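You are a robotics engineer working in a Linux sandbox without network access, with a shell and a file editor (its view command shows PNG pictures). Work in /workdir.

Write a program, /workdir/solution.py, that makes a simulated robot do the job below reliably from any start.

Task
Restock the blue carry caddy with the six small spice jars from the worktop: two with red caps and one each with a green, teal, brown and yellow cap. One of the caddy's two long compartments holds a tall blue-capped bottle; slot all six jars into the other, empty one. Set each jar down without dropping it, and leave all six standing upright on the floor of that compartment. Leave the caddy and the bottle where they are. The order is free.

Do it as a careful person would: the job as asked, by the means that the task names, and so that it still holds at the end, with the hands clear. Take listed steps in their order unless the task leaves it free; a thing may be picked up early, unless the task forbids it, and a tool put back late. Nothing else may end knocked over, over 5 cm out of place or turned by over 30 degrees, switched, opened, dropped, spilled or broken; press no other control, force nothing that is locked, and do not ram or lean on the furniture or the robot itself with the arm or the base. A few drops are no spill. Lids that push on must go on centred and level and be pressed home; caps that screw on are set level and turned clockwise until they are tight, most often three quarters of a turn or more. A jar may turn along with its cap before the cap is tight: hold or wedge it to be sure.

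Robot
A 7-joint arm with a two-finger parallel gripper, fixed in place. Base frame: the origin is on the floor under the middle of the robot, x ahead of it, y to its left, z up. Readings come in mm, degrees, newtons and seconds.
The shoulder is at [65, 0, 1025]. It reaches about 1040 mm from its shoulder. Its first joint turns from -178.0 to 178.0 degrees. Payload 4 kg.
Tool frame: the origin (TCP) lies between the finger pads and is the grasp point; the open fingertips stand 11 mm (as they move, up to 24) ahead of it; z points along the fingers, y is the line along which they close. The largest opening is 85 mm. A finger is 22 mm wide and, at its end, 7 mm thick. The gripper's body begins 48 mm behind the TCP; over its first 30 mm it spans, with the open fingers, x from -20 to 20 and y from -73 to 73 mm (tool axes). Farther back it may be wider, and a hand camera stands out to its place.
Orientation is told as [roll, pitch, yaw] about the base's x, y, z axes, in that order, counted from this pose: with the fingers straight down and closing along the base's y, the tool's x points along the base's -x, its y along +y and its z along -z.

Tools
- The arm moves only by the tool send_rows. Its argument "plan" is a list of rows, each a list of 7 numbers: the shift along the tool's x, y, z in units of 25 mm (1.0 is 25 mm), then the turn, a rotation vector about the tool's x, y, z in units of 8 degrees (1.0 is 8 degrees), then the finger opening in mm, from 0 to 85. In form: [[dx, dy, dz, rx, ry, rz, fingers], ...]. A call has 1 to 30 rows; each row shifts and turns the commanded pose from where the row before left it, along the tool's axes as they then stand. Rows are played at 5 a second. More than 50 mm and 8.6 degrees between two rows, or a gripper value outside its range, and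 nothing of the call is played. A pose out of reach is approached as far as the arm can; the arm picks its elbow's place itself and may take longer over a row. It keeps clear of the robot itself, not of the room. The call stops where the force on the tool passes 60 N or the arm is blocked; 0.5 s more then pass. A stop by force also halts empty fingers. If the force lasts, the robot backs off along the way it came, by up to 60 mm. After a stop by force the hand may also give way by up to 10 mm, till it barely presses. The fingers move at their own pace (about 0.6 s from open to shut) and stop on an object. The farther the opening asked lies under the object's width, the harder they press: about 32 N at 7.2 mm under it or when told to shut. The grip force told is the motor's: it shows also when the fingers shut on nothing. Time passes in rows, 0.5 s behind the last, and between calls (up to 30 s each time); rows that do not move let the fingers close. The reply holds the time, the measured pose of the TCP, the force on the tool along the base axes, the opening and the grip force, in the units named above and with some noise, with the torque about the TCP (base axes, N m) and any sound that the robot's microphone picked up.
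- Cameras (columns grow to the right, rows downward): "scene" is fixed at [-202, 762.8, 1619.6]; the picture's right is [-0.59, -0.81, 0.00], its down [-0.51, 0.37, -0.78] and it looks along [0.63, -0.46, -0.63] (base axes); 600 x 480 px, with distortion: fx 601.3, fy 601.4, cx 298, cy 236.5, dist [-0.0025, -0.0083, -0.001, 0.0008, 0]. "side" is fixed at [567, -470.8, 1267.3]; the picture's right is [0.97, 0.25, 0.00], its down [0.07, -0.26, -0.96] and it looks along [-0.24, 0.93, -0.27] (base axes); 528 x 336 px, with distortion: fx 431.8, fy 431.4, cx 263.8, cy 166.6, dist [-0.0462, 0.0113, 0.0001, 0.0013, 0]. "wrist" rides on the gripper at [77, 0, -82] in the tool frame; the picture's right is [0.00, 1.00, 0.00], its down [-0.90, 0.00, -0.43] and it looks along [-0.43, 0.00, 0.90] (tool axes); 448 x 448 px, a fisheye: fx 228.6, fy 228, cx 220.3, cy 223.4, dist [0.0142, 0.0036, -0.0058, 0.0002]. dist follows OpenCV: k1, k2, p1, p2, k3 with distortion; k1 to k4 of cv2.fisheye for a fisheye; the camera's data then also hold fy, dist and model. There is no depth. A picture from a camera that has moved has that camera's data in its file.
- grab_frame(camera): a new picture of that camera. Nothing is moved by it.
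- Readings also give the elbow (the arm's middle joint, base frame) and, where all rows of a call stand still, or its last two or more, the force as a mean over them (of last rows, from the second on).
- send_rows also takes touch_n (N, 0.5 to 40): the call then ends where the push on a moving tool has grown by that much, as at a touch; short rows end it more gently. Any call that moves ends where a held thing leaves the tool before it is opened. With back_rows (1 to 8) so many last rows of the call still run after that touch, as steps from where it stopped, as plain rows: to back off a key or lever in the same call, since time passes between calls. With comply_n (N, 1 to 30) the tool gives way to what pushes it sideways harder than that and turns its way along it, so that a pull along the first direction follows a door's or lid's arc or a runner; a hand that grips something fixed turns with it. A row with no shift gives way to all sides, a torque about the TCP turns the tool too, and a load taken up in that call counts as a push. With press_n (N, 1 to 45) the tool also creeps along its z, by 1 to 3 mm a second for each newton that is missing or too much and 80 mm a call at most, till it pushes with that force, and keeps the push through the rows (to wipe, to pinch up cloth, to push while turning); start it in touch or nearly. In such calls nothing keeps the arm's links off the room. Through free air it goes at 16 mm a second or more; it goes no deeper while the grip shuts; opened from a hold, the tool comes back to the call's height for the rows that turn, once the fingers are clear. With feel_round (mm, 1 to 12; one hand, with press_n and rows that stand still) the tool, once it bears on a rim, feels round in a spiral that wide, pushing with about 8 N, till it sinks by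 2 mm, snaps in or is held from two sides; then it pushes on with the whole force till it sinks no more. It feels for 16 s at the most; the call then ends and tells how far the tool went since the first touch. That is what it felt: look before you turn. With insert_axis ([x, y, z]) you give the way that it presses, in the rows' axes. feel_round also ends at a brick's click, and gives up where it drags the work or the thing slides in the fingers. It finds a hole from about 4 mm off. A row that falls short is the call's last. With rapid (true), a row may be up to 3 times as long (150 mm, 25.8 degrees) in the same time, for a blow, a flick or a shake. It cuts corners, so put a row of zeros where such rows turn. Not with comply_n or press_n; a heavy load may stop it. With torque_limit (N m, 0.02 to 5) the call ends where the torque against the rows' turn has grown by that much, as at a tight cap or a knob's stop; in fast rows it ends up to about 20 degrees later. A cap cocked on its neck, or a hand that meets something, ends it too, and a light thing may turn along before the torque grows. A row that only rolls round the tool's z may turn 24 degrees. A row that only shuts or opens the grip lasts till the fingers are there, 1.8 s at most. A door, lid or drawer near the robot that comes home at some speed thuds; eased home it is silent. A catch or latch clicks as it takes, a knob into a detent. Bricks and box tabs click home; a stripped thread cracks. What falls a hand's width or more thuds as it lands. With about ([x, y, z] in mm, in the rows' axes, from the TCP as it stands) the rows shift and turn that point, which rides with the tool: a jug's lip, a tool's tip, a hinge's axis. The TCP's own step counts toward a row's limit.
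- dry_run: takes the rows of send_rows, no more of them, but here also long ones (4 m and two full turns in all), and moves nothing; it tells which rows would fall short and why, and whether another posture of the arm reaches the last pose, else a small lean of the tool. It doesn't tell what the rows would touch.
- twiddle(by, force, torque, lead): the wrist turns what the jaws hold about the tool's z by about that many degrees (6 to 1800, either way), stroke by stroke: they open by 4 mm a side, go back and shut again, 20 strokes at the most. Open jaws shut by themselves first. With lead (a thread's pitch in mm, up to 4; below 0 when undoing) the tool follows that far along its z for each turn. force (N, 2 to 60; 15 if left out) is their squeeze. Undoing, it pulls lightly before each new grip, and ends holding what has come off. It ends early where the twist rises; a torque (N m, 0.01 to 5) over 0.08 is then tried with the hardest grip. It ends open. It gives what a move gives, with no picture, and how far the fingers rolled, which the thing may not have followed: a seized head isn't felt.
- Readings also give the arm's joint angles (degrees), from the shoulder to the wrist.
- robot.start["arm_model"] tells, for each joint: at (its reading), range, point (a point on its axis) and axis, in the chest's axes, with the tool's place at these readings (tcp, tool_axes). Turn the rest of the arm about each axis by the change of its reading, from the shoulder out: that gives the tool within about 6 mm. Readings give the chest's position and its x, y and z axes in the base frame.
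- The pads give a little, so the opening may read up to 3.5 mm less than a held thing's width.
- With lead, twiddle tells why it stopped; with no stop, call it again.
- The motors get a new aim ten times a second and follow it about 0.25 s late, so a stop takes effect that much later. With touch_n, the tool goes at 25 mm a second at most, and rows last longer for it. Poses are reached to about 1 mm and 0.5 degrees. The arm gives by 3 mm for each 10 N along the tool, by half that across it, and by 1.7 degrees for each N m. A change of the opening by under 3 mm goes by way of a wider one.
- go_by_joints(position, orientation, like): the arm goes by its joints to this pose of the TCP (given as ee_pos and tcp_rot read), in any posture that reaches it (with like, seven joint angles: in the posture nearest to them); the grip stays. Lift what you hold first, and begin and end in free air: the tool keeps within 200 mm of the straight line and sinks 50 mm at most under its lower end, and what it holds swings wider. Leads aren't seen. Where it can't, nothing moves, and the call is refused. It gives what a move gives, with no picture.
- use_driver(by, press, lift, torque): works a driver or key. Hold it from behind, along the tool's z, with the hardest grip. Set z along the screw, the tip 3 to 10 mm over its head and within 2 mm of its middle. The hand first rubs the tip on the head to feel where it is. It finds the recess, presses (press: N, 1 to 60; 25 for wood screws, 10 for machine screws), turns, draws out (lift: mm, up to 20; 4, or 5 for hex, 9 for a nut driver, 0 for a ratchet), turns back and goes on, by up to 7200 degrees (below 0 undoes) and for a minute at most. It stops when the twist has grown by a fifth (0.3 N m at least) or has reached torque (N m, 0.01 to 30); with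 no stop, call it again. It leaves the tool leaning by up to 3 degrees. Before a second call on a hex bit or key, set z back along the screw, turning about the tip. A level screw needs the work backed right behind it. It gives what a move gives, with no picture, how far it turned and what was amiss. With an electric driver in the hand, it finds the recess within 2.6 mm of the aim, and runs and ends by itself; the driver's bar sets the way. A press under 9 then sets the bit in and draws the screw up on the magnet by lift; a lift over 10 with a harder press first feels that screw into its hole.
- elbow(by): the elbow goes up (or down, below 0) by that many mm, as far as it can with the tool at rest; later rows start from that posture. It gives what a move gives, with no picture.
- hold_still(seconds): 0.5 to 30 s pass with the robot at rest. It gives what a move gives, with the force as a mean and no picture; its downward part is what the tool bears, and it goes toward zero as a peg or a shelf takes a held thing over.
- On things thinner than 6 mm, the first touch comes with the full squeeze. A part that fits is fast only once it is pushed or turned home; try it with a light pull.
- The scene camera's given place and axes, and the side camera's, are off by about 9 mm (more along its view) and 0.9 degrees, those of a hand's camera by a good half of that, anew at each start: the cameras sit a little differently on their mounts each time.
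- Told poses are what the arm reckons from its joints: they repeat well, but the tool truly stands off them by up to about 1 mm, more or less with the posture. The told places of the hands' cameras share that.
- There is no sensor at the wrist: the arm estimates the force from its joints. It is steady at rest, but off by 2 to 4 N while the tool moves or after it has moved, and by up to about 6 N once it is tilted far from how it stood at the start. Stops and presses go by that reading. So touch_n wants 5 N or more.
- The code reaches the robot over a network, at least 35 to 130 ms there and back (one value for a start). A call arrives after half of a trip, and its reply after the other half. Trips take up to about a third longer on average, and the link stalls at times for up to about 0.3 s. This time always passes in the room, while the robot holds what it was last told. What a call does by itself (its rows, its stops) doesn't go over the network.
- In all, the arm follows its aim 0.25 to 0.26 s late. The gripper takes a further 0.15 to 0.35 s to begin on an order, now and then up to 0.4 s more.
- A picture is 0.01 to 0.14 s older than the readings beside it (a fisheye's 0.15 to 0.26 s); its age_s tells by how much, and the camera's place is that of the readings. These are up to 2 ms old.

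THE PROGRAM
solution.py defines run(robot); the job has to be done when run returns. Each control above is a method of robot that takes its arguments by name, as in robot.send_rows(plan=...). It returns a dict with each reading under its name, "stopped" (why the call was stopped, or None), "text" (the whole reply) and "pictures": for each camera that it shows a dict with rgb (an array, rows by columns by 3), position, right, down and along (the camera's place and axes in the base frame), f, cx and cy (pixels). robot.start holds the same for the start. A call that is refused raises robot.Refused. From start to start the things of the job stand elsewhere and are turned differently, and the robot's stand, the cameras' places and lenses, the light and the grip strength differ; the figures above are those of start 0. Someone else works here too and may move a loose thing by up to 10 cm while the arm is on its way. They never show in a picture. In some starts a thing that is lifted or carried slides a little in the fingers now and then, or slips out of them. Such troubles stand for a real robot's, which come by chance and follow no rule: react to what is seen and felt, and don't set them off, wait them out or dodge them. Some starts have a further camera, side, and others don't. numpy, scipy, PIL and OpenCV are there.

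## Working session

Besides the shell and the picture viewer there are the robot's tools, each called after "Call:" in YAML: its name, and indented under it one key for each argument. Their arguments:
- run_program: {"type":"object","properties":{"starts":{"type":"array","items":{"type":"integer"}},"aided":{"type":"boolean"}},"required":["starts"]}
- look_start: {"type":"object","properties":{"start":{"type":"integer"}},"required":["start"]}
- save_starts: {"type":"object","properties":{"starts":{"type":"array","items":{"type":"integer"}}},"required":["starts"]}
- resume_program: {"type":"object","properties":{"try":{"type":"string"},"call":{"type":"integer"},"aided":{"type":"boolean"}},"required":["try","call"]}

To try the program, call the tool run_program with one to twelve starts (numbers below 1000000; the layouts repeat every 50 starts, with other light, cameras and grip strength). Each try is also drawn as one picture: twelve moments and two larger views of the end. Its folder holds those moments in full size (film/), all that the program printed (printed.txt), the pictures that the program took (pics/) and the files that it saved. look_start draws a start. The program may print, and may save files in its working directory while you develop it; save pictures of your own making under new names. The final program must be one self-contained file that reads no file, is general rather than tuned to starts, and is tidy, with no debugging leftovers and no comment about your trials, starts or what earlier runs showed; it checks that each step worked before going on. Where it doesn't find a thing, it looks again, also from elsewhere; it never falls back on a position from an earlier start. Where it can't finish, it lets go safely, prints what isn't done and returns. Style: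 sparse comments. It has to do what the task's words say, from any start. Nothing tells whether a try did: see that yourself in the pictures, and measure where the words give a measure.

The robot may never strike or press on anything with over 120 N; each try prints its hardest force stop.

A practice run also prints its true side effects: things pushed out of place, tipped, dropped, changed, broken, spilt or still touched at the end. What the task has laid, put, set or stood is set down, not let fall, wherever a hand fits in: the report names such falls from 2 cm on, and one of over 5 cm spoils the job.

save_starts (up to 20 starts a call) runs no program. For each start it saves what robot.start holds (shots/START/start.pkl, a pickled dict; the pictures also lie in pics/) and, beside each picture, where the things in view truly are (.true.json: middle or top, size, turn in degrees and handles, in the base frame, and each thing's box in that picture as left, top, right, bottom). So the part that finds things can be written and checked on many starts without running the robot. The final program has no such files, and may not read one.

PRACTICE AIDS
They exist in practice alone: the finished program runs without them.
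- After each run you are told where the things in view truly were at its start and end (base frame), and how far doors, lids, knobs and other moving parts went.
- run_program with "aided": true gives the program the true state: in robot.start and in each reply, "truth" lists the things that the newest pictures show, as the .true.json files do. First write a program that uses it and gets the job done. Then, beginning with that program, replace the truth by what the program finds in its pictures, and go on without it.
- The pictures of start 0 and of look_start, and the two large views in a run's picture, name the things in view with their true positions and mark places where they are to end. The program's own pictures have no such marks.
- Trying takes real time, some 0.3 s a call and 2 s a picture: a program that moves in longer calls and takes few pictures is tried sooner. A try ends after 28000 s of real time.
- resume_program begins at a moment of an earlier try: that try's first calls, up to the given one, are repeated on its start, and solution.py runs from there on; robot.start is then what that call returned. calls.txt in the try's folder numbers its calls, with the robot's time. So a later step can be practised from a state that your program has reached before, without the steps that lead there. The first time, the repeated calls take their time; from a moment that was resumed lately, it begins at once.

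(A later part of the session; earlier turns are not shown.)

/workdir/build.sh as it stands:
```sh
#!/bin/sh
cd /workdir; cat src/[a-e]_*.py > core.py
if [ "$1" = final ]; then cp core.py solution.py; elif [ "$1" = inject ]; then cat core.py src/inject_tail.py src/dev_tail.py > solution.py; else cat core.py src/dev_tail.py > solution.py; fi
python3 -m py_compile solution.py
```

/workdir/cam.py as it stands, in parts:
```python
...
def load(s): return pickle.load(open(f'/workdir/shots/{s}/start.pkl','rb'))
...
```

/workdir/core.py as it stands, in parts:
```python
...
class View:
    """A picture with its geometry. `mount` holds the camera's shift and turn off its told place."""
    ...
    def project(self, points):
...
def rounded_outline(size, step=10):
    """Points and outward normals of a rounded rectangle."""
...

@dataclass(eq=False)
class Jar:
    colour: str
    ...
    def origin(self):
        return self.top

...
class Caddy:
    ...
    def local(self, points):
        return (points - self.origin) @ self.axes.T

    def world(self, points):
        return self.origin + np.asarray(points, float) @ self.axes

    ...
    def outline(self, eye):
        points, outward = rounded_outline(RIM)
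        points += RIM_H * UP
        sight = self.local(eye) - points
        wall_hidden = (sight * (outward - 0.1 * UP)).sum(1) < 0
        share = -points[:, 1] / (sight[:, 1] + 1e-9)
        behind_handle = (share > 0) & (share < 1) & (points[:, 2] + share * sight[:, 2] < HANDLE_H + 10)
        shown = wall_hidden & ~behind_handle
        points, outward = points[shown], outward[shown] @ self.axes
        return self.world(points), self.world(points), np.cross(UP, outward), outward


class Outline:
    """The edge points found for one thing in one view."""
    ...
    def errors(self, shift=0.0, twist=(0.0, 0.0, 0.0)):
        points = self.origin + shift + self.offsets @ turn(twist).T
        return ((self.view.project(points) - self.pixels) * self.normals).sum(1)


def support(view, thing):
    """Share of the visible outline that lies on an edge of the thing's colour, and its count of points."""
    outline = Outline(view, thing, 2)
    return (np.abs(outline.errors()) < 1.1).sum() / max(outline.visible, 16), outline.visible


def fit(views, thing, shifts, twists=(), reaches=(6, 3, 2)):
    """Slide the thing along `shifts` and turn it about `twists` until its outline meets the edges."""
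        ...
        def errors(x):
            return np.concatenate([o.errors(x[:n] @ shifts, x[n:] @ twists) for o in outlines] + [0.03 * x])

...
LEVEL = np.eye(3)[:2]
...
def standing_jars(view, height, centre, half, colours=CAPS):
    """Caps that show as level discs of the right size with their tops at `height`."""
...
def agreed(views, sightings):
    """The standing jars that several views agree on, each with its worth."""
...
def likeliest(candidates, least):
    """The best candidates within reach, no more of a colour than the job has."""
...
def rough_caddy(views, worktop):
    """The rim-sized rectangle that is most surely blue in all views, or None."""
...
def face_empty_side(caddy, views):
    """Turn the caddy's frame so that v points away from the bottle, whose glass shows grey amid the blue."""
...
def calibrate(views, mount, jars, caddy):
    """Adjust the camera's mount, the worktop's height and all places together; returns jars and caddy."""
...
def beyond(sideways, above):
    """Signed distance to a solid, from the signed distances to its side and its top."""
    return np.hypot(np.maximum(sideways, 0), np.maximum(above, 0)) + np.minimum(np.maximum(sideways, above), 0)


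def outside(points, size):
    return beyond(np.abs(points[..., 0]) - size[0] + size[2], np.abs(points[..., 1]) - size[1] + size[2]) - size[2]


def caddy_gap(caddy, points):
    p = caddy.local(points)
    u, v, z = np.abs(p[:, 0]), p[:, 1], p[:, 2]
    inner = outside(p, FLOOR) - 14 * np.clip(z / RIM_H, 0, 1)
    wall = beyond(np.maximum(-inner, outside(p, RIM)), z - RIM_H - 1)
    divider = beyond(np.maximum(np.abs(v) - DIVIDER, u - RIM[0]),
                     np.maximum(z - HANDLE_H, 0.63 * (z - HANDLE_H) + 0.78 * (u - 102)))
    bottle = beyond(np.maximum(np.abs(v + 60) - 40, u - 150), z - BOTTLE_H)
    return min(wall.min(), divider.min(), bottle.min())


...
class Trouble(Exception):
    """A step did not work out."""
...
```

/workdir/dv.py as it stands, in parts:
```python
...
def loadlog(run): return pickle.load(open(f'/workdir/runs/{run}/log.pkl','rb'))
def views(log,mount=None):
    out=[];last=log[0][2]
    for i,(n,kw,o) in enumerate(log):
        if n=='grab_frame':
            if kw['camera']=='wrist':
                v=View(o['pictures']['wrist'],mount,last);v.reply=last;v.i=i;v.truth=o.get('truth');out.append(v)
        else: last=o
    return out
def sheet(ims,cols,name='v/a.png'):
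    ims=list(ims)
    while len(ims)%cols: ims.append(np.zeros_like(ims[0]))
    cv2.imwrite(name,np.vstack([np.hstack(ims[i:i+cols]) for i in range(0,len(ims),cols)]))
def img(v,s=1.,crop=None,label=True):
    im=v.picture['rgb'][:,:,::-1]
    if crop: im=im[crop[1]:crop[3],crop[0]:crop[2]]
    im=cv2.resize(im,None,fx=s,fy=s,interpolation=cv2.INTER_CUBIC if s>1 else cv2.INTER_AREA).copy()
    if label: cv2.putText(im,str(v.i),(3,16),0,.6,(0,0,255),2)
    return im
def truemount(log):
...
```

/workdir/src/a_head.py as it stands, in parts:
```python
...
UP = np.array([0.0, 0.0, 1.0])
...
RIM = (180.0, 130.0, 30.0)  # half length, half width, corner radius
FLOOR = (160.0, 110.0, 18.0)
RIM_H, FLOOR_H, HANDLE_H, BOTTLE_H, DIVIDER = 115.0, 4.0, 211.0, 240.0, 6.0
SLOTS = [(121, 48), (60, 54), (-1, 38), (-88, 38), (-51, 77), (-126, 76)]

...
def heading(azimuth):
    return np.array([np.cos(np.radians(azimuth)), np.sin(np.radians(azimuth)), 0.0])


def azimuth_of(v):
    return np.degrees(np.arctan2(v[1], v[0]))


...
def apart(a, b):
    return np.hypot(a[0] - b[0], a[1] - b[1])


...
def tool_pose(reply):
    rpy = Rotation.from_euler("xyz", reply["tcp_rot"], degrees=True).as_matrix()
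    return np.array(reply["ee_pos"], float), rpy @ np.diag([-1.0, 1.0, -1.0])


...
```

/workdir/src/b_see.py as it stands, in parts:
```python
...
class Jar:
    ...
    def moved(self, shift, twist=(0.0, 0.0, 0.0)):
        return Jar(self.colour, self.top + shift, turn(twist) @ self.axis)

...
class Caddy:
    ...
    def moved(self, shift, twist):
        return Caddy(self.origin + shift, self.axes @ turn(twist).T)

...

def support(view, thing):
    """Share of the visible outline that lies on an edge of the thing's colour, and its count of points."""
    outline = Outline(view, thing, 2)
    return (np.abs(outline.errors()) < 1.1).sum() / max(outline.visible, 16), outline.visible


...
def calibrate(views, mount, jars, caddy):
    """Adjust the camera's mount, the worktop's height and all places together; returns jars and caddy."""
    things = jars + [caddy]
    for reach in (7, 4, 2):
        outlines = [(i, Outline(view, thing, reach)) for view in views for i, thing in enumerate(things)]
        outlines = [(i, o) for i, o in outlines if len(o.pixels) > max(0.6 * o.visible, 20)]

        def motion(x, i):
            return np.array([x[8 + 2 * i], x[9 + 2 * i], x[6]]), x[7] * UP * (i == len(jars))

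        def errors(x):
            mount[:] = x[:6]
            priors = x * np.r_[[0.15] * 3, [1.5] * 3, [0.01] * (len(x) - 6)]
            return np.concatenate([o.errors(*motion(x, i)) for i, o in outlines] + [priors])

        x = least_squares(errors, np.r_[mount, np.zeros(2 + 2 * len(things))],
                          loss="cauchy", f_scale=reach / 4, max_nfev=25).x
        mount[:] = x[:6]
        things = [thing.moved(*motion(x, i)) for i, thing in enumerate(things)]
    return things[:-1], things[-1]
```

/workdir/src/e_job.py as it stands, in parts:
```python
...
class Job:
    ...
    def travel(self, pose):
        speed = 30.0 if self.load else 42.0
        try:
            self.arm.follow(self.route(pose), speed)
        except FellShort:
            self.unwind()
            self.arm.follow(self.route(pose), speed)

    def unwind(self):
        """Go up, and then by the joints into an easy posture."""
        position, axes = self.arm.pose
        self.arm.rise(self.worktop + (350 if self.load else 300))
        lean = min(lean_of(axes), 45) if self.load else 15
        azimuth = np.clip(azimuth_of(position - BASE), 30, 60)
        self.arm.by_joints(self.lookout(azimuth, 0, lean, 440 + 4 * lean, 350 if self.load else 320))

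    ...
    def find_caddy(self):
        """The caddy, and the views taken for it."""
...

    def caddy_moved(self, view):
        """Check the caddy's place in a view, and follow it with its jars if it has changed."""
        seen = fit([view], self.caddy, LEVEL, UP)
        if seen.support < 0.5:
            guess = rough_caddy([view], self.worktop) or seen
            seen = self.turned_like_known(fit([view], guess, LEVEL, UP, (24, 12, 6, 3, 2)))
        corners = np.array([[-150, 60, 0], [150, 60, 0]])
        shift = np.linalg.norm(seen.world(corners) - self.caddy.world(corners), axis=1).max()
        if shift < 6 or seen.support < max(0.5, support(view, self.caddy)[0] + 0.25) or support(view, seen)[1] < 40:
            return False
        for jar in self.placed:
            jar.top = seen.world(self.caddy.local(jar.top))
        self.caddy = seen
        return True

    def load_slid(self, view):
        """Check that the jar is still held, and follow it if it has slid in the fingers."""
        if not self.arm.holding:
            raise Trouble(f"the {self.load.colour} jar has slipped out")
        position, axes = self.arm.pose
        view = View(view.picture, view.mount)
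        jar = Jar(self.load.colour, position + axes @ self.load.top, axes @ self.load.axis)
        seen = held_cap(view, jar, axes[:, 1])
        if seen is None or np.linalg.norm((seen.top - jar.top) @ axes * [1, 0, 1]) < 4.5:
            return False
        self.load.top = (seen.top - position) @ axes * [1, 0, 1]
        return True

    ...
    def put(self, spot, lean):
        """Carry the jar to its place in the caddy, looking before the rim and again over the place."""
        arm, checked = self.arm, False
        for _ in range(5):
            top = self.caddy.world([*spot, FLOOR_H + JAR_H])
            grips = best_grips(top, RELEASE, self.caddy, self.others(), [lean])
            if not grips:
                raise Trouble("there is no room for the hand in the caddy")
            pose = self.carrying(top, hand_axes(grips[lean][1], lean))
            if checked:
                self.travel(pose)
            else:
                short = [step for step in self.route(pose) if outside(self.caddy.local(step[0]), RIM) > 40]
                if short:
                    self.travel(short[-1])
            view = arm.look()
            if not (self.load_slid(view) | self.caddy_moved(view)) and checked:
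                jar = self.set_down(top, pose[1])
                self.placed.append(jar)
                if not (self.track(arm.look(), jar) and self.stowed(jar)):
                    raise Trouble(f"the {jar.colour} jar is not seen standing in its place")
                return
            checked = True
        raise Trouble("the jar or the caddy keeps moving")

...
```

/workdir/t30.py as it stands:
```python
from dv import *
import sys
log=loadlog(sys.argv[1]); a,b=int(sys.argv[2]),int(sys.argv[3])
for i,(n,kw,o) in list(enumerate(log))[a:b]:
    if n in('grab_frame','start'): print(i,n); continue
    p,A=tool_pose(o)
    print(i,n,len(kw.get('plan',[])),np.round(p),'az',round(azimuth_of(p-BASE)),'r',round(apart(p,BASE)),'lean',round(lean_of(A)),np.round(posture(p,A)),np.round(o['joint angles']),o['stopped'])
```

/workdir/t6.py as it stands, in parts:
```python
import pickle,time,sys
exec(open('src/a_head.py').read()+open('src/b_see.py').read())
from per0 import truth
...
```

```bash
cd /workdir; cat > t35.py <<'E'
from dv import *
import sys,glob
from multiprocessing import Pool
def one(run):
    log=loadlog(run); m,js,c=truemount(log)
    V=[v for v in views(log,m) if 35<v.reply['opening']<46 and v.reply['grasp_force']>10 and outside(c.local(tool_pose(v.reply)[0]),RIM)<120]
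    pickle.dump((c,[(v.picture,v.mount,v.reply,v.i) for v in V]),open(f'cache/put_{run}.pkl','wb'))
    return run,[(int(outside(c.local(tool_pose(v.reply)[0]),RIM)>0),round(float(support(v,c)[0]),2),support(v,c)[1]) for v in V]
if __name__=='__main__':
    runs=[f.split('/')[1] for f in sorted(glob.glob('runs/011_*/log.pkl')+glob.glob('runs/009_*/log.pkl'))]
    for run,r in Pool(4).map(one,runs):
        print(run,'out',[(s,n) for o,s,n in r if o],'in',min((s,n) for o,s,n in r if not o),min(n for o,s,n in r if not o))
E
mkdir -p cache; nproc; time python3 t35.py
```

```text
2
009_start21 out [(0.0, 1), (0.38, 16)] in (0.0, 0) 0
009_start22 out [(0.44, 13), (0.88, 26)] in (0.0, 0) 0
009_start23 out [(0.0, 0), (0.69, 13)] in (0.0, 0) 0
009_start24 out [(0.0, 0), (0.62, 12), (0.12, 14), (0.93, 60), (0.06, 5), (0.62, 13)] in (0.0, 0) 0
009_start25 out [(0.0, 0), (0.88, 26)] in (0.0, 1) 1
009_start26 out [(0.0, 2), (0.62, 13)] in (0.0, 0) 0
009_start27 out [] in (0.0, 0) 0
009_start28 out [(0.0, 0), (0.31, 7)] in (0.0, 0) 0
009_start29 out [(0.25, 4), (0.85, 62), (0.06, 6), (0.69, 13)] in (0.0, 0) 0
009_start30 out [(0.0, 0), (0.5, 12)] in (0.0, 0) 0
011_start123402 out [(0.0, 0), (0.62, 13), (0.62, 12), (0.85, 60), (0.12, 10), (0.0, 1)] in (0.78, 80) 63
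011_start222238 out [(0.94, 62), (0.76, 21), (0.8, 55), (0.82, 17), (0.81, 90), (0.69, 14)] in (0.8, 71) 70
011_start31430 out [(0.45, 22), (0.88, 17), (0.69, 13), (0.81, 14), (0.55, 20), (0.0, 4)] in (0.48, 90) 70
011_start345639 out [(0.62, 12), (0.88, 48), (0.85, 27), (0.62, 15), (0.97, 92), (0.96, 46)] in (0.66, 82) 66
011_start410011 out [(0.69, 35), (0.61, 18), (0.69, 14), (0.62, 14), (0.42, 24), (0.0, 2)] in (0.27, 70) 67
011_start500004 out [(0.59, 17), (0.53, 19), (0.74, 62), (0.62, 12), (0.5, 20), (0.5, 22)] in (0.32, 71) 69
011_start654336 out [(0.62, 11), (0.62, 14), (0.62, 14), (0.75, 15), (0.0, 8), (0.0, 5)] in (0.7, 53) 53
011_start71208 out [(0.62, 11), (0.62, 13), (0.8, 40), (0.75, 20), (0.96, 94), (0.62, 10)] in (0.63, 63) 63
011_start777725 out [(0.69, 14), (0.62, 14), (0.62, 14), (0.62, 13), (0.57, 21), (0.0, 0)] in (0.73, 71) 65
011_start868617 out [(0.81, 32), (0.69, 14), (0.75, 15), (0.81, 15), (0.69, 14), (0.69, 12)] in (0.8, 66) 66
011_start90034 out [(0.88, 15), (0.89, 92), (0.62, 12), (0.69, 14), (0.69, 26), (0.91, 44)] in (0.84, 80) 68
011_start999923 out [(0.83, 41), (0.62, 13), (0.62, 12), (0.62, 13), (0.0, 6), (0.0, 2)] in (0.65, 54) 54
real	1m3.663s
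user	2m3.203s
sys	0m1.789s
```

```bash
cd /workdir; cat > t36.py <<'E'
from dv import *
import glob
def mk(size,z,margin=0.25):
    class C(Caddy):
        def outline(self,eye):
            points,outward=rounded_outline(size); points=points+z*UP
            sight=self.local(eye)-points
            shown=(sight*(outward-margin*UP)).sum(1)>0
            points,outward=points[shown],outward[shown]@self.axes
            return self.world(points),self.world(points),np.cross(UP,outward),outward
    return C
data=[]
for f in sorted(glob.glob('cache/put_011*.pkl')):
    c,L=pickle.load(open(f,'rb'))
    for p,m,r,i in L:
        if outside(c.local(tool_pose(r)[0]),RIM)>0: data.append((c,View(p,m,r)))
for size in [(160,110,18),(163,113,20),(166,116,22),(169,119,24)]:
  for z in (0,5):
    E=[];n=0
    for c,v in data:
        k=mk(size,z)(c.origin,c.axes)
        if len(k.outline(v.eye)[0])<2: continue
        o=Outline(v,k,5);E+=list(o.errors());n+=o.visible
    E=np.array(E);print(size,z,n,len(E),np.percentile(E,[10,25,50,75,90]).round(2))
ims=[]
for c,v in data[::9][:9]:
    im=img(v,1.,label=False)
    for k,col in((c,(0,255,255)),(mk((163,113,20),0)(c.origin,c.axes),(0,0,255))):
        for p in v.project(k.outline(v.eye)[0]): cv2.circle(im,tuple(np.round(p).astype(int).tolist()),1,col,-1)
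    ims.append(im)
sheet(ims,3)
E
python3 t36.py
```

```text
(160, 110, 18) 0 383 351 [-2.49 -2.2  -1.89 -1.52 -1.11]
(160, 110, 18) 5 383 349 [-3.41 -3.19 -2.92 -2.59 -2.13]
(163, 113, 20) 0 378 342 [-0.62 -0.32  0.01  0.3   0.62]
(163, 113, 20) 5 380 345 [-1.51 -1.29 -1.04 -0.71 -0.21]
(166, 116, 22) 0 377 338 [1.24 1.55 1.87 2.2  2.55]
(166, 116, 22) 5 378 339 [0.37 0.58 0.86 1.19 1.58]
(169, 119, 24) 0 308 273 [3.29 3.54 3.82 4.08 4.39]
(169, 119, 24) 5 352 317 [2.29 2.59 2.85 3.12 3.46]
```

View /workdir/v/a.png

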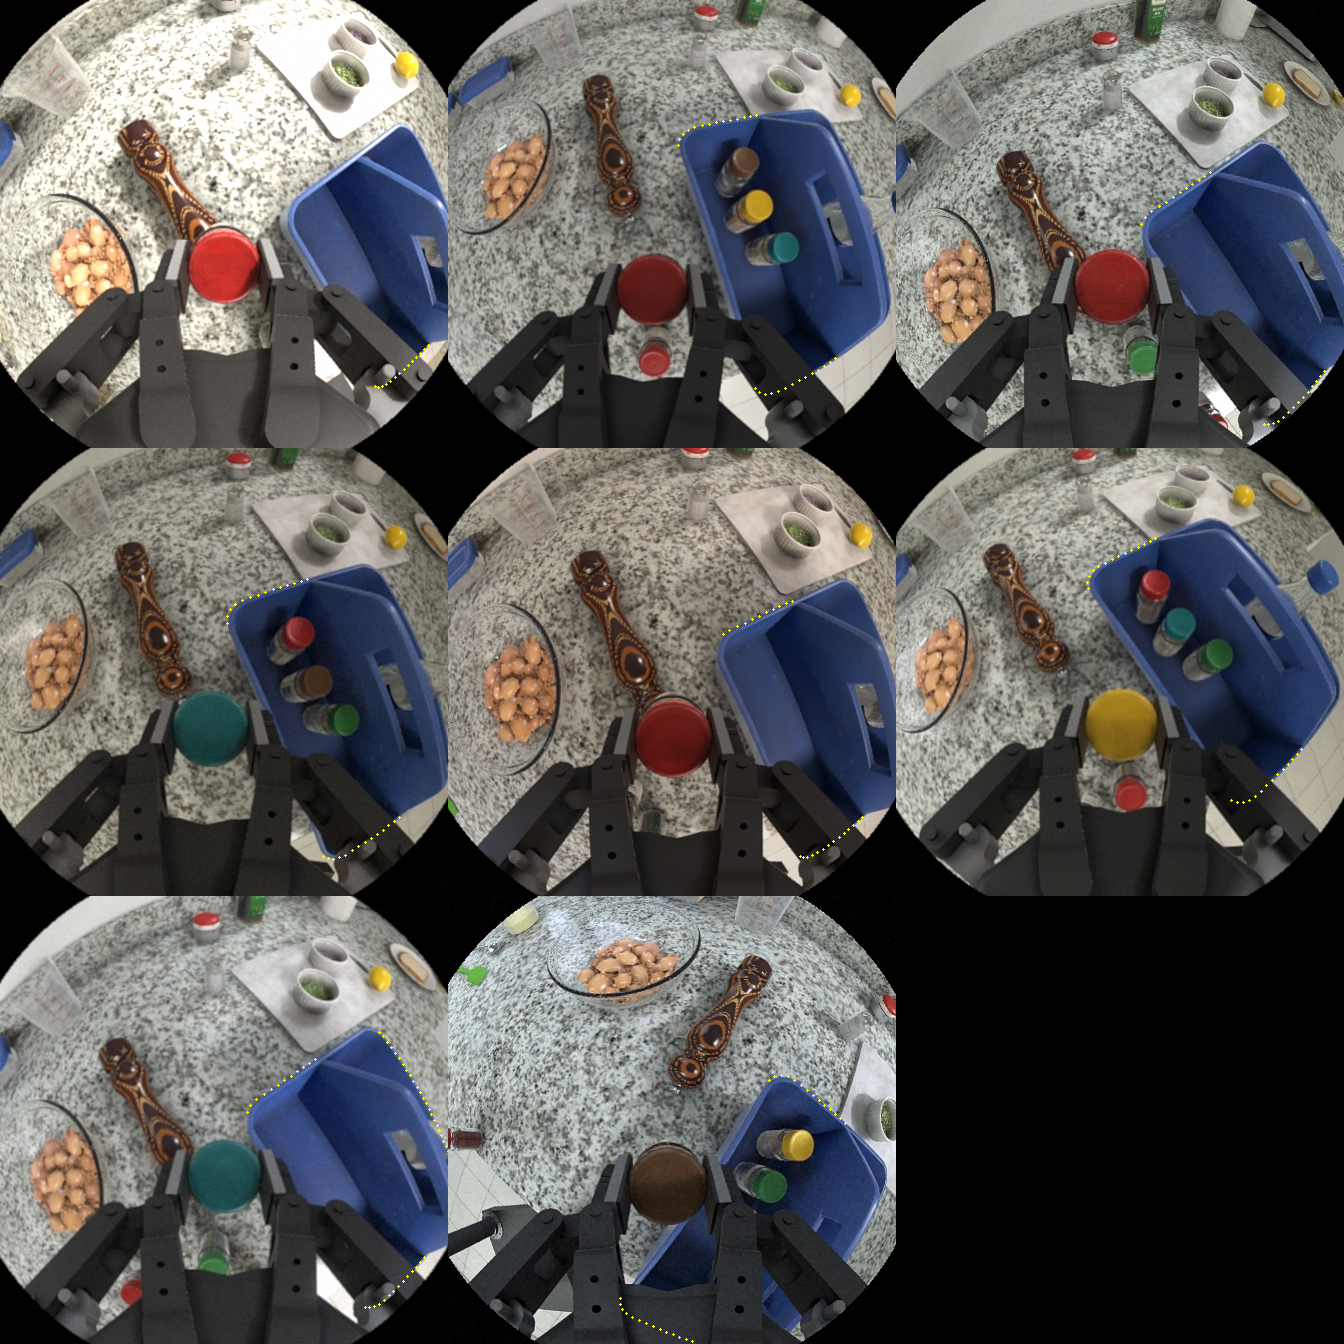

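```bash
cd /workdir; cp core.py core_old.py; python3 - <<'E'
s=open('src/b_see.py').read()
old=s[s.index("        points, outward = rounded_outline(RIM)\n"):s.index("        return self.world(points), self.world(points)")]
new='''        """The rim, or the wall's foot where the wall shows, without what the handle hides."""
        eye = self.local(eye)
        points, outward = rounded_outline(RIM)
        wall_shows = ((eye - points - RIM_H * UP) * (RIM_H * outward - TAPER * UP)).sum(1) > 0
        points += np.where(wall_shows[:, None], -TAPER * outward, RIM_H * UP)
        share = -points[:, 1] / (eye[1] - points[:, 1] + 1e-9)
        shown = (share < 0) | (share > 1) | (over_handle(points + share[:, None] * (eye - points)) > 15)
        points, outward = points[shown], outward[shown] @ self.axes
'''
s=s.replace(old,new)
s=s.replace('''@dataclass(eq=False)
class Jar:''','''def over_handle(points):
    """Distance beyond the edge of the divider and its handle, within their plane."""
    height = points[:, 2] - HANDLE_H
    return np.maximum(height, 0.63 * height + 0.78 * (np.abs(points[:, 0]) - 102))


@dataclass(eq=False)
class Jar:''')
open('src/b_see.py','w').write(s)
s=open('src/c_plan.py').read()
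s=s.replace('''    divider = beyond(np.maximum(np.abs(v) - DIVIDER, u - RIM[0]),
                     np.maximum(z - HANDLE_H, 0.63 * (z - HANDLE_H) + 0.78 * (u - 102)))
''','''    divider = beyond(np.maximum(np.abs(v) - DIVIDER, u - RIM[0]), over_handle(p))
''')
open('src/c_plan.py','w').write(s)
s=open('src/a_head.py').read()
s=s.replace("RIM_H, FLOOR_H, HANDLE_H, BOTTLE_H, DIVIDER = 115.0, 4.0, 211.0, 240.0, 6.0\n","RIM_H, FLOOR_H, HANDLE_H, BOTTLE_H, DIVIDER, TAPER = 115.0, 4.0, 211.0, 240.0, 6.0, 17.0\n")
open('src/a_head.py','w').write(s)
E
./build.sh inject; cat dv2.py; cat > t37.py <<'E'
import sys,glob,pickle,importlib,numpy as np
from multiprocessing import Pool
def one(a):
    mod,run=a
    K=importlib.import_module(mod)
    log=pickle.load(open(f'runs/{run}/log.pkl','rb'))
    m=np.zeros(6);V=[];last=log[0][2];T={}
    for n,kw,o in log[:40]:
        if n=='grab_frame' and len(V)<7: V.append(K.View(o['pictures']['wrist'],m,last))
        elif n!='grab_frame': last=o
        if len(V)<=7 and not (n=='send_rows' and kw['plan'][-1][6]<80) :
          for x in o.get('truth') or []:
            if 'centre' in x and x['name'] in('carry caddy','spice jar'): T[(x['name'],*x['centre'])]=x
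    S=[j for v in V for j in K.standing_jars(v,1013,v.eye,450)]
    js=K.likeliest(list(K.agreed(V,S)),0.28);c=K.fit(V[1:3],K.rough_caddy(V[1:3],910),K.LEVEL,K.UP,(12,6,3));s0=c.support
    js,c=K.calibrate(V,m,js,K.face_empty_side(c,V[1:3]))
    tc=[x for x in T.values() if x['name']=='carry caddy'][0]
    tj=[np.array(x['centre']) for x in T.values() if x['name']=='spice jar']
    yaw=[v for k,v in tc.items() if 'turn' in k or 'yaw' in k][0]
    return [K.apart(c.origin,tc['centre']),c.origin[2]-910,(K.azimuth_of(c.axes[0])-yaw+45)%90-45,max(min(K.apart(j.top,t) for t in tj) for j in js),len(js),s0]
if __name__=='__main__':
    runs=[f.split('/')[1] for f in sorted(glob.glob('runs/008_*/log.pkl')+glob.glob('runs/023_*/log.pkl'))]
    np.set_printoptions(precision=2,suppress=True,linewidth=150)
    R={mod:np.array(Pool(2).map(one,[(mod,r) for r in runs])) for mod in('core_old','core')}
    for r,a,b in zip(runs,*R.values()): print(r,a,b)
    for k,a in R.items(): print(k,a.mean(0),np.abs(a).max(0))
E
time python3 t37.py
```

```text
from dv import *
import re,os
def calib(run):
    f=f'v/c_{run}.pkl'
    if not os.path.exists(f): pickle.dump(truemount(loadlog(run)),open(f,'wb'))
    return pickle.load(open(f,'rb'))
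def surveys(run):
    """(views, true jars) of each re-survey"""
    log=loadlog(run);m,js,c=calib(run);V=views(log,m)
    ends=[int(x) for x in re.findall(r'survey @ (\d+)',open(f'runs/{run}/printed.txt').read())]
    out=[]
    for e in ends[1:]:
        W=[]
        for v in [v for v in V if v.i<e][::-1]:
            if v.reply['ee_pos'][2]<1192 or abs(v.reply['opening']-58)>3: break
            W.insert(0,v)
        T={}
        for v in W:
            for x in v.truth or []:
                if x['name']=='lid' and 39 in x['size']: T[tuple(np.round(np.array(x['centre'])/8))]=x
        out.append((e,W,list(T.values()),c))
    return out
008_start10 [ 2.11  1.09 -0.15  2.72  6.    1.  ] [ 2.21  0.6  -0.05  2.7   6.    1.  ]
008_start11 [ 0.96 -1.03 -0.16  0.97  6.    0.68] [ 0.85 -1.23 -0.04  1.22  6.    0.67]
008_start12 [ 1.8  -0.59 -0.24  0.78  6.    0.42] [ 1.77 -0.57 -0.12  0.99  6.    0.42]
008_start14 [ 0.57 -2.29 -0.07  0.68  6.    0.48] [ 0.18 -1.87  0.02  0.87  6.    0.48]
008_start15 [ 1.17 -1.32 -0.16  1.03  5.    0.47] [ 1.33 -1.37 -0.08  1.08  5.    0.47]
008_start16 [ 1.33 -1.38 -0.04  1.85  6.    0.46] [ 0.69 -1.77  0.16  2.01  6.    0.46]
008_start17 [ 1.98 -0.87 -0.17  1.7   6.    0.34] [ 1.91 -1.18 -0.03  1.79  6.    0.34]
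008_start18 [ 0.45  0.78 -0.28  1.08  6.    0.5 ] [ 0.6   0.87 -0.22  1.35  6.    0.5 ]
008_start19 [ 1.45 -1.69 -0.11  2.06  6.    0.44] [ 1.62 -1.62 -0.03  1.81  6.    0.45]
008_start20 [ 1.76 -0.77 -0.18  1.13  6.    0.68] [ 1.65 -0.86 -0.16  1.06  6.    0.66]
008_start8 [ 1.12 -0.55  0.04  0.89  6.    0.71] [ 1.06 -0.62  0.08  0.92  6.    0.71]
008_start9 [ 0.97 -0.59 -0.21  1.3   6.    0.79] [ 1.26 -0.65 -0.15  1.32  6.    0.82]
023_start102 [ 1.88 -2.22 -0.23  0.93  6.    0.49] [ 2.18 -6.97  0.06  1.19  6.    0.49]
023_start106 [ 1.29  0.03 -0.08  2.3   6.    0.62] [ 1.38 -1.42  0.    2.54  6.    0.62]
023_start127 [ 1.42 -0.13 -0.1   1.5   6.    0.52] [ 1.47 -1.66  0.01  1.56  6.    0.52]
023_start134 [ 1.22 -0.71  0.02  1.66  6.    0.82] [ 1.45 -1.24  0.06  1.74  6.    0.84]
023_start138 [ 1.13 -2.49 -0.14  1.74  6.    0.55] [ 1.27 -1.47 -0.21  1.88  6.    0.55]
023_start139 [ 0.45 -1.62  0.03  0.96  6.    0.54] [ 0.33 -1.87  0.07  0.97  6.    0.53]
023_start157 [ 1.33 -0.66 -0.2   2.    6.    0.9 ] [ 1.14  0.16 -0.2   1.86  6.    0.9 ]
023_start169 [ 1.61 -2.33 -0.24  1.82  6.    0.41] [ 1.63 -2.02 -0.22  1.68  6.    0.41]
023_start172 [ 0.58  0.32 -0.1   1.06  6.    0.45] [ 0.36 -1.15  0.07  1.04  6.    0.45]
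023_start181 [ 0.36 -1.35 -0.05  1.37  6.    0.51] [ 0.43 -2.41  0.04  1.51  6.    0.52]
core_old [ 1.22 -0.93 -0.13  1.43  5.95  0.58] [2.11 2.49 0.28 2.72 6.   1.  ]
core [ 1.22 -1.38 -0.04  1.51  5.95  0.58] [2.21 6.97 0.22 2.7  6.   1.  ]
real	1m45.521s
user	3m20.254s
sys	0m1.485s
```

```bash
cd /workdir; cat > t38.py <<'E'
from dv import *
import core
log=loadlog('023_start102')
m=np.zeros(6);V=views(log[:40],m)[:7]
S=[j for v in V for j in standing_jars(v,1013,v.eye,450)]
js=likeliest(list(agreed(V,S)),0.28);c=fit(V[1:3],rough_caddy(V[1:3],910),LEVEL,UP,(12,6,3));c=face_empty_side(c,V[1:3])
for k in range(4):
    js,c=calibrate(V,m,js,c);print(m.round(2),c.origin.round(1),[(round(float(support(v,c)[0]),2),support(v,c)[1]) for v in V])
    if k==0:
        ims=[]
        for v in V[:6]:
            im=img(v,1.)
            for t in js+[c]:
                for p in v.project(t.outline(v.eye)[0]): cv2.circle(im,tuple(np.round(p).astype(int).tolist()),0,(0,255,255),-1)
            ims.append(im)
        sheet(ims,3)
E
python3 t38.py
```

```text
[-2.91 -3.05 15.62  0.38 -0.78 -0.09] [ 551.7 -271.3  903. ] [(0.06, 5), (0.99, 92), (0.95, 79), (0.5, 8), (0.0, 0), (0.85, 52), (0.87, 53)]
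[-2.91 -3.09 15.57  0.38 -0.78 -0.09] [ 551.7 -271.3  903.1] [(0.06, 5), (0.99, 92), (0.95, 79), (0.5, 8), (0.0, 0), (0.85, 52), (0.87, 53)]
[-2.91 -3.09 15.57  0.38 -0.78 -0.09] [ 551.7 -271.3  903.1] [(0.06, 5), (0.99, 92), (0.95, 79), (0.5, 8), (0.0, 0), (0.85, 52), (0.87, 53)]
[-2.91 -3.09 15.57  0.38 -0.78 -0.09] [ 551.7 -271.3  903.1] [(0.06, 5), (0.99, 92), (0.95, 79), (0.5, 8), (0.0, 0), (0.85, 52), (0.87, 53)]
```

View /workdir/v/a.png

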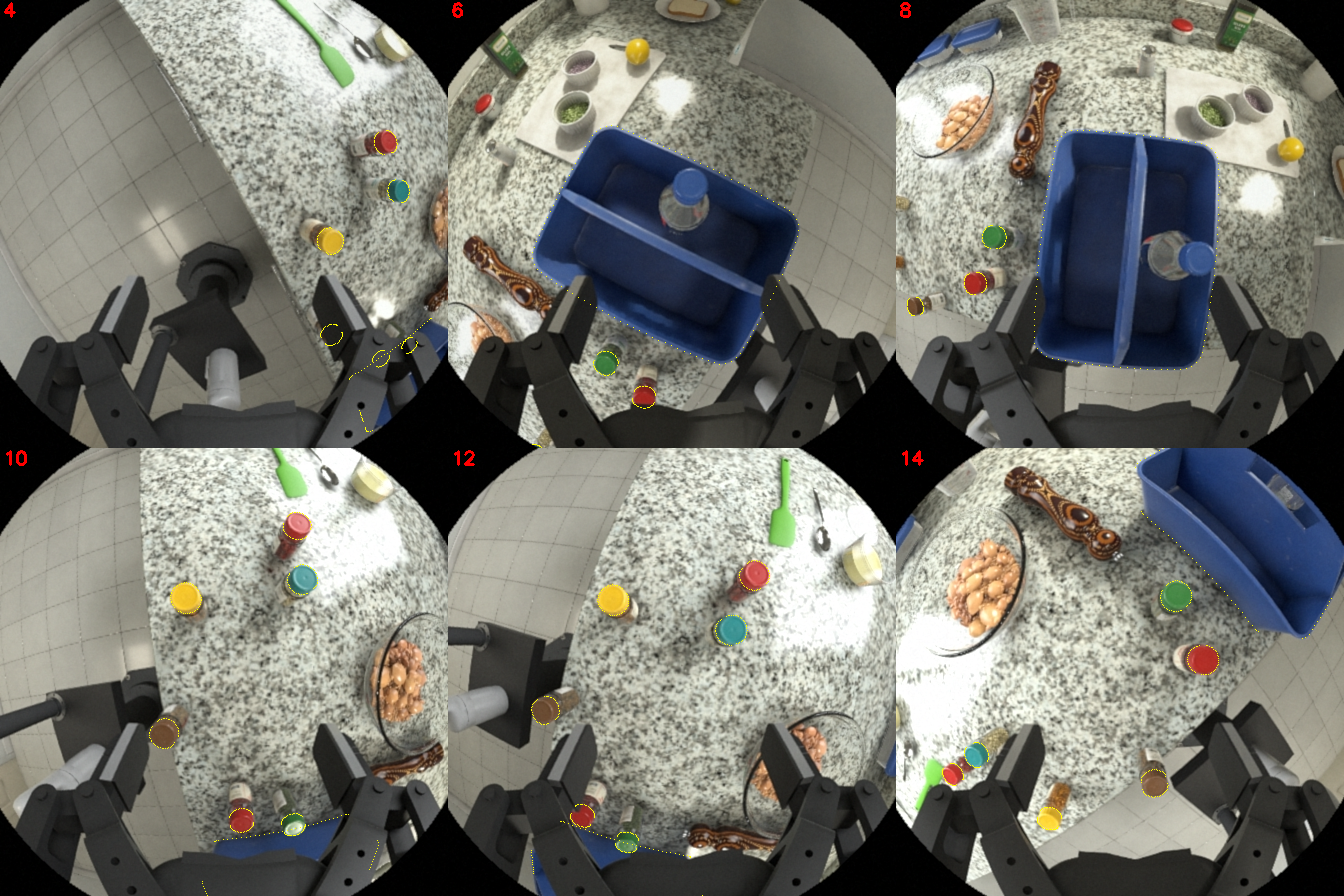

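```bash
cd /workdir; cat > t39.py <<'E'
import sys,glob,pickle,importlib,numpy as np
from multiprocessing import Pool
import core as K, core_old as O
new=K.Caddy.outline
def rimonly(self,eye):
    p,_,t,o=new(self,eye); k=p[:,2]>self.origin[2]+50
    return p[k],p[k],t[k],o[k]
def inside(self,eye):
    p,_,t,o=new(self,eye); k=(p[:,2]>self.origin[2]+50)&(K.outside(self.local(eye),K.RIM)<30)
    k[0]=True
    return p[k],p[k],t[k],o[k]
def old(self,eye):
    r=O.Caddy.outline(self,eye)
    return r
def one(run):
    log=pickle.load(open(f'runs/{run}/log.pkl','rb'))
    m=np.zeros(6);V=[];last=log[0][2]
    for n,kw,o in log[:40]:
        if n=='grab_frame' and len(V)<7: V.append(K.View(o['pictures']['wrist'],m,last))
        elif n!='grab_frame': last=o
    K.Caddy.outline=new
    S=[j for v in V for j in K.standing_jars(v,1013,v.eye,450)]
    js=K.likeliest(list(K.agreed(V,S)),0.28);c=K.face_empty_side(K.fit(V[1:3],K.rough_caddy(V[1:3],910),K.LEVEL,K.UP,(12,6,3)),V[1:3])
    out=[]
    for f in (old,new,rimonly,inside):
        K.Caddy.outline=f; m[:]=0
        out.append(K.calibrate(V,m,js,c)[1].origin[2]-910)
    return out+[m[2]]
if __name__=='__main__':
    runs=[f.split('/')[1] for p in('008','009','011','022','023') for f in sorted(glob.glob(f'runs/{p}_*/log.pkl'))]
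    np.set_printoptions(precision=1,suppress=True,linewidth=150)
    R=np.array(Pool(2).map(one,runs))
    for r,a in zip(runs,R):
        if np.abs(a[:4]).max()>3: print(r,a)
    print(R.mean(0),R.std(0),R.min(0),R.max(0))
E
time python3 t39.py
```

```text
011_start31430 [-2.3 -5.3 -2.4 -1.8 -2.9]
022_start102 [ 1.9 -3.9  2.   2.   6.4]
022_start113 [-4.5 -3.9 -4.3 -3.3 -6.1]
023_start102 [-2.2 -7.  -2.6 -2.2 10.5]
[-0.9 -1.4 -0.8 -0.5 -0.5] [1.1 1.3 1.1 1.2 5.5] [ -4.5  -7.   -4.3  -3.3 -13. ] [ 1.9  0.9  2.   2.2 10.5]
real	7m53.322s
user	14m22.869s
sys	0m2.100s
```

```bash
cd /workdir; python3 - <<'E'
s=open('src/b_see.py').read()
s=s.replace('''    things = jars + [caddy]
    for reach in (7, 4, 2):
        outlines = [(i, Outline(view, thing, reach)) for view in views for i, thing in enumerate(things)]
''','''    things = jars + [caddy]
    above = sorted(views, key=lambda view: apart(view.eye, caddy.origin))[:2]
    for reach in (7, 4, 2):
        outlines = [(i, Outline(view, thing, reach)) for i, thing in enumerate(things)
                    for view in (views if i < len(jars) else above)]
''')
open('src/b_see.py','w').write(s)
E
./build.sh inject; cat > t40.py <<'E'
from dv import *
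import glob,time
from multiprocessing import Pool
def refind(view,caddy,worktop):
    def score(c):
        s,n=support(view,c); return s*n/(n+20)
    best=fit([view],caddy,LEVEL,UP)
    if best.support<0.7:
        guesses=[caddy.moved(d*heading(a),0*UP) for d,k in((0,360),(40,60),(85,30)) for a in range(0,360,k)]
        best=max([best]+[fit([view],g,LEVEL,UP,(20,10,5,2)) for g in guesses],key=score)
    return best
def one(f):
    c,L=pickle.load(open(f,'rb'));rng=np.random.default_rng(len(f)+int(c.origin[0]));out=[]
    corners=np.array([[-150,60,0],[150,60,0]])
    for p,m,r,i in L:
        v=View(p,m,r);o=outside(c.local(tool_pose(r)[0]),RIM)>0
        for d in (0,rng.uniform(15,100)) if o else (0,):
            b=c.moved(d*heading(rng.uniform(0,360)),(d>0)*rng.uniform(-10,10)*UP);t=time.time()
            s=refind(v,b,c.origin[2])
            out.append((o,d,np.linalg.norm(s.world(corners)-c.world(corners),axis=1).max(),*support(v,s),*support(v,b),time.time()-t))
    return out
if __name__=='__main__':
    R=np.array(sum(Pool(2).map(one,sorted(glob.glob('cache/put_011*.pkl'))),[]),float);np.save('cache/t40.npy',R)
    np.set_printoptions(precision=2,suppress=True,linewidth=150,threshold=9999)
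    z=R[R[:,1]==0];print('no move',len(z));print(z[z[:,2]>4]);print('support out',np.percentile(z[z[:,0]==1,5],[0,5,25,50]),np.percentile(z[z[:,0]==1,6],[0,5,25,50]))
    z=R[R[:,1]>0];print('moved',len(z),(z[:,2]<6).sum(),z[:,7].mean());print(z[z[:,2]>6]); print(np.percentile(z[:,5],[50,90,100]))
E
time python3 t40.py
```

```text
no move 145
[[  1.     0.     5.42   0.6   43.     0.53  43.     0.56]
 [  1.     0.     6.07   0.89  37.     0.68  38.     0.02]
 [  1.     0.    48.48   1.    31.     0.47  40.     0.51]
 [  1.     0.    11.83   0.79  57.     0.87  55.     0.02]
 [  1.     0.     8.03   0.84  38.     0.39  36.     0.02]
 [  1.     0.     4.08   0.81  32.     0.75  32.     0.02]
 [  0.     0.   105.36   0.77  56.     0.58  81.     0.53]
 [  1.     0.     8.52   0.76  29.     0.71  28.     0.02]
 [  1.     0.     9.65   0.67  42.     0.6   47.     0.47]
 [  1.     0.    12.27   0.94  33.     0.82  34.     0.02]
 [  1.     0.    11.8    0.89  28.     0.78  27.     0.02]
 [  1.     0.    64.89   1.    32.     0.54  56.     0.46]
 [  1.     0.     8.33   0.85  33.     0.85  33.     0.02]
 [  1.     0.     9.23   0.71  59.     0.58  57.     0.02]
 [  1.     0.    10.88   0.74  57.     0.78  55.     0.02]
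 [  1.     0.    60.86   1.    32.     0.62  52.     0.52]
 [  1.     0.    12.31   0.76  45.     0.89  44.     0.02]
 [  1.     0.     5.26   0.8   44.     0.56  41.     0.02]
 [  1.     0.    46.79   1.    32.     0.57  40.     0.5 ]
 [  1.     0.     5.73   0.9   30.     0.73  30.     0.02]
 [  1.     0.    13.61   0.78  41.     0.86  35.     0.02]
 [  1.     0.     6.64   0.76  34.     0.44  34.     0.02]
 [  1.     0.     7.75   0.78  40.     0.79  42.     0.03]
 [  1.     0.    71.17   1.    32.     0.64  53.     0.46]
 [  1.     0.    12.49   0.94  31.     0.9   31.     0.02]
 [  1.     0.     5.27   0.85  41.     0.6   40.     0.02]
 [  1.     0.     8.91   0.81  32.     0.75  32.     0.03]
 [  1.     0.     4.06   0.97  36.     0.31  35.     0.02]
 [  1.     0.     8.52   0.74  53.     0.81  52.     0.02]
 [  1.     0.     4.2    0.81  31.     0.84  32.     0.02]
 [  1.     0.    12.03   0.78  36.     0.68  37.     0.02]
 [  1.     0.    89.49   0.94  33.     0.67  58.     0.54]
 [  1.     0.     9.98   0.78  36.     0.83  36.     0.02]
 [  1.     0.    34.07   1.    32.     0.63  38.     0.54]
 [  1.     0.    28.28   0.87  31.     0.85  33.     0.02]]
support out [0.31 0.49 0.67 0.78] [27.   30.55 33.75 40.  ]
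moved 72 40 0.5279599792427487
[[  1.    45.98 118.89   0.53  51.     0.17  40.     0.56]
 [  1.    29.08  28.34   0.75  36.     0.06  36.     0.02]
 [  1.    31.02  53.2    1.    31.     0.03  39.     0.53]
 [  1.    61.02  15.77   1.    31.     0.04  50.     0.57]
 [  1.    95.96  11.83   0.79  57.     0.03  64.     0.52]
 [  1.    91.6    8.01   0.84  38.     0.26  53.     0.51]
 [  1.    76.26   9.67   0.67  42.     0.02  48.     0.5 ]
 [  1.    35.9   13.5    0.94  33.     0.02  48.     0.52]
 [  1.    59.38  11.82   0.89  28.     0.06  31.     0.51]
 [  1.    40.31  64.96   1.    32.     0.05  56.     0.47]
 [  1.    90.22  34.11   0.87  38.     0.04  50.     0.53]
 [  1.    70.42   8.62   0.75  59.     0.09  68.     0.56]
 [  1.    45.77  10.87   0.74  57.     0.02  41.     0.54]
 [  1.    62.92  23.35   0.76  38.     0.12  32.     0.49]
 [  1.    91.71  30.78   0.76  49.     0.    50.     0.6 ]
 [  1.    44.97  12.37   0.76  45.     0.07  44.     0.5 ]
 [  1.    43.78  20.4    0.75  40.     0.    34.     0.48]
 [  1.    63.98  46.71   1.    32.     0.02  55.     0.55]
 [  1.    81.8   35.1    0.97  33.     0.    58.     0.61]
 [  1.    43.78   6.56   0.76  34.     0.01  71.     0.54]
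 [  1.    29.23   7.74   0.78  40.     0.03  38.     0.53]
 [  1.    62.92  20.08   0.78  41.     0.05  42.     0.53]
 [  1.    91.71  33.99   0.8   45.     0.04  57.     0.55]
 [  1.    39.58  10.28   0.88  32.     0.    39.     0.02]
 [  1.    30.3    8.72   0.81  32.     0.08  39.     0.02]
 [  1.    70.61  15.05   0.95  44.     0.04  50.     0.54]
 [  1.    16.91   8.73   0.79  53.     0.14  49.     0.02]
 [  1.    40.58  12.03   0.78  36.     0.13  47.     0.56]
 [  1.    86.07  89.11   0.97  33.     0.15  39.     0.57]
 [  1.    84.12   9.96   0.78  36.     0.03  34.     0.61]
 [  1.    40.31  33.97   1.    32.     0.04  53.     0.58]
 [  1.    90.22  32.41   1.    32.     0.03  40.     0.58]]
[0.05 0.16 0.31]
real	0m30.186s
user	0m51.084s
sys	0m0.273s
```

```bash
cd /workdir; cat > t41.py <<'E'
from dv import *
import glob,time
def sup(view,thing,w):
    o=Outline(view,thing,w+0.9)
    return (np.abs(o.errors())<w).sum()/max(o.visible,16)
R=[]
rng=np.random.default_rng(0)
for f in sorted(glob.glob('cache/put_011*.pkl')):
    c,L=pickle.load(open(f,'rb'))
    for p,m,r,i in L:
        v=View(p,m,r);o=outside(c.local(tool_pose(r)[0]),RIM)>0
        for d in (0,5,8,12,20,50,90):
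            b=c.moved(d*heading(rng.uniform(0,360)),(d>15)*rng.uniform(-5,5)*UP)
            R.append((o,d,*[sup(v,b,w) for w in (1.1,2,3,4)]))
R=np.array(R,float);np.set_printoptions(precision=2,suppress=True,linewidth=150)
for o in (1,0):
  for d in (0,5,8,12,20,50,90):
    z=R[(R[:,0]==o)&(R[:,1]==d)]
    print(o,d,*[np.percentile(z[:,k],[0,5,50,95,100]) for k in (3,4,5)])
E
python3 t41.py
```

```text
1 0 [0.46 0.58 0.91 1.   1.  ] [0.47 0.58 0.98 1.   1.  ] [0.43 0.53 0.98 1.   1.  ]
1 5 [0.   0.05 0.39 0.84 0.94] [0.03 0.35 0.63 1.   1.  ] [0.   0.43 0.87 1.   1.  ]
1 8 [0.   0.05 0.27 0.72 0.95] [0.   0.07 0.38 0.91 0.98] [0.   0.11 0.55 0.96 1.  ]
1 12 [0.   0.02 0.15 0.55 0.85] [0.   0.   0.32 0.63 0.91] [0.   0.03 0.42 0.75 1.  ]
1 20 [0.   0.   0.15 0.41 0.5 ] [0.   0.   0.22 0.49 0.74] [0.   0.02 0.29 0.6  0.74]
1 50 [0.   0.02 0.09 0.38 0.47] [0.   0.02 0.15 0.54 0.6 ] [0.   0.02 0.19 0.56 0.72]
1 90 [0.   0.   0.11 0.33 0.56] [0.   0.   0.16 0.39 0.61] [0.   0.   0.2  0.42 0.61]
0 0 [0.83 0.87 0.92 0.96 1.  ] [0.83 0.87 0.93 0.98 1.  ] [0.84 0.88 0.93 0.99 1.  ]
0 5 [0.01 0.13 0.41 0.72 0.79] [0.19 0.35 0.71 0.84 0.94] [0.33 0.6  0.87 0.98 1.  ]
0 8 [0.   0.03 0.27 0.52 0.66] [0.01 0.08 0.41 0.65 0.83] [0.18 0.25 0.54 0.72 0.83]
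0 12 [0.01 0.03 0.13 0.48 0.65] [0.02 0.04 0.27 0.6  0.65] [0.01 0.08 0.39 0.68 0.78]
0 20 [0.01 0.03 0.13 0.34 0.46] [0.04 0.06 0.22 0.46 0.52] [0.06 0.09 0.29 0.5  0.58]
0 50 [0.01 0.03 0.1  0.21 0.33] [0.03 0.05 0.14 0.32 0.42] [0.02 0.08 0.19 0.38 0.45]
0 90 [0.01 0.02 0.1  0.26 0.31] [0.02 0.04 0.16 0.37 0.4 ] [0.03 0.06 0.18 0.42 0.53]
```

```bash
cd /workdir; python3 - <<'E'
s=open('src/b_see.py').read()
s=s.replace('''def support(view, thing):
    """Share of the visible outline that lies on an edge of the thing's colour, and its count of points."""
    outline = Outline(view, thing, 2)
    return (np.abs(outline.errors()) < 1.1).sum() / max(outline.visible, 16), outline.visible
''','''def support(view, thing, within=1.1):
    """Share of the visible outline that lies on an edge of the thing's colour, and its count of points."""
    outline = Outline(view, thing, within + 0.9)
    return (np.abs(outline.errors()) < within).sum() / max(outline.visible, 16), outline.visible
''')
open('src/b_see.py','w').write(s)
s=open('src/e_job.py').read()
a=s.index("    def caddy_moved(self, view):"); b=s.index("    def load_slid(self, view):")
s=s[:a]+'''    def follow_caddy(self):
        """Find the caddy again from above; its jars have gone along with it."""
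        self.unwind()
        caddy = self.find_caddy()[0]
        for jar in self.placed:
            jar.top = caddy.world(self.caddy.local(jar.top))
        self.caddy = caddy

'''+s[b:]
s=s.replace('''        arm, checked = self.arm, False
        for _ in range(5):
''','''        arm, over_place, followed = self.arm, False, False
        for _ in range(5):
''')
s=s.replace('''            if checked:
                self.travel(pose)''','''            if over_place:
                self.travel(pose)''')
s=s.replace('''            if not (self.load_slid(view) | self.caddy_moved(view)) and checked:
                jar =''','''            slid = self.load_slid(view)
            if not followed and support(view, self.caddy, 2)[0] < (0.65 if over_place else 0.45):
                self.follow_caddy()
                followed = True
            elif over_place and not slid:
                jar =''')
s=s.replace('''            checked = True
        raise Trouble("the jar or the caddy keeps moving")''','''            over_place = True
        raise Trouble("the jar keeps sliding in the fingers")''')
open('src/e_job.py','w').write(s)
E
./build.sh inject; python3 t30.py 023_start106 190 204;  cat > t42.py <<'E'
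from dv import *
import sys
log=loadlog(sys.argv[1]);ids=[int(a) for a in sys.argv[2:]]
V=views(log)
ims=[img([v for v in V if v.i>=i][0],1.0) for i in ids]
sheet(ims,3)
for i in ids:
    v=[v for v in V if v.i>=i][0]
    print(v.i,[(x['name'],x['centre']) for x in v.truth if 'centre' in x and x['centre'][2]<945 and x['name'] in('lid','spice jar')])
E
python3 t42.py 023_start106 191 194 240 243 412 415
```

```text
190 grab_frame
191 send_rows 14 [ 403.  426. 1085.] az 51 r 547 lean 30 [12. 93. 45. -2.] [64. 12. 15. 93. -4. 45.  2.] None
192 grab_frame
193 send_rows 21 [401. 426. 985.] az 51 r 546 lean 30 [ 18. 105.  27.  -2.] [ 62.  18.  14. 106.  -9.  27.   7.] None
194 grab_frame
195 send_rows 2 [403. 426. 976.] az 51 r 547 lean 30 [ 19. 106.  25.  -2.] [ 62.  19.  14. 107.  -9.  25.   6.] None
196 send_rows 8 [402. 425. 940.] az 51 r 546 lean 30 [ 22. 110.  19.  -3.] [ 61.  22.  12. 110. -11.  19.   7.] None
197 send_rows 1 [403. 426. 942.] az 51 r 547 lean 30 [ 22. 110.  19.  -3.] [ 61.  22.  12. 110. -10.  19.   7.] None
198 send_rows 1 [403. 425. 940.] az 51 r 546 lean 30 [ 22. 110.  19.  -3.] [ 61.  22.  12. 110. -11.  19.   7.] None
199 send_rows 13 [ 403.  425. 1168.] az 51 r 546 lean 30 [10. 80. 59. -3.] [64. 10. 15. 80. -3. 60.  0.] None
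200 send_rows 1 [ 403.  425. 1168.] az 51 r 546 lean 30 [10. 80. 59. -3.] [64. 10. 15. 80. -3. 60.  0.] None
201 send_rows 14 [ 562.  190. 1244.] az 21 r 536 lean 31 [ 15.  60.  83. -48.] [ 58.  17.  38.  61.   8.  81. -37.] None
202 grab_frame
203 send_rows 15 [ 565.  194. 1246.] az 21 r 541 lean 31 [16. 59. 84. 47.] [ 20.  16.  19.  59. -29.  86.  50.] None
192 [('spice jar', [324.0, 262.0, 932.0]), ('spice jar', [359.0, 377.0, 932.0]), ('lid', [388.0, 411.0, 932.0]), ('lid', [357.0, 233.0, 932.0])]
194 [('spice jar', [324.0, 262.0, 932.0]), ('spice jar', [359.0, 377.0, 932.0]), ('lid', [388.0, 411.0, 932.0]), ('lid', [357.0, 233.0, 932.0])]
240 [('spice jar', [324.0, 262.0, 932.0]), ('spice jar', [348.0, 377.0, 932.0]), ('lid', [378.0, 410.0, 932.0])]
244 [('spice jar', [324.0, 262.0, 932.0]), ('spice jar', [348.0, 377.0, 932.0]), ('lid', [378.0, 410.0, 932.0]), ('lid', [357.0, 233.0, 932.0])]
412 [('spice jar', [324.0, 262.0, 932.0])]
416 [('spice jar', [324.0, 262.0, 932.0]), ('lid', [357.0, 233.0, 932.0])]
```

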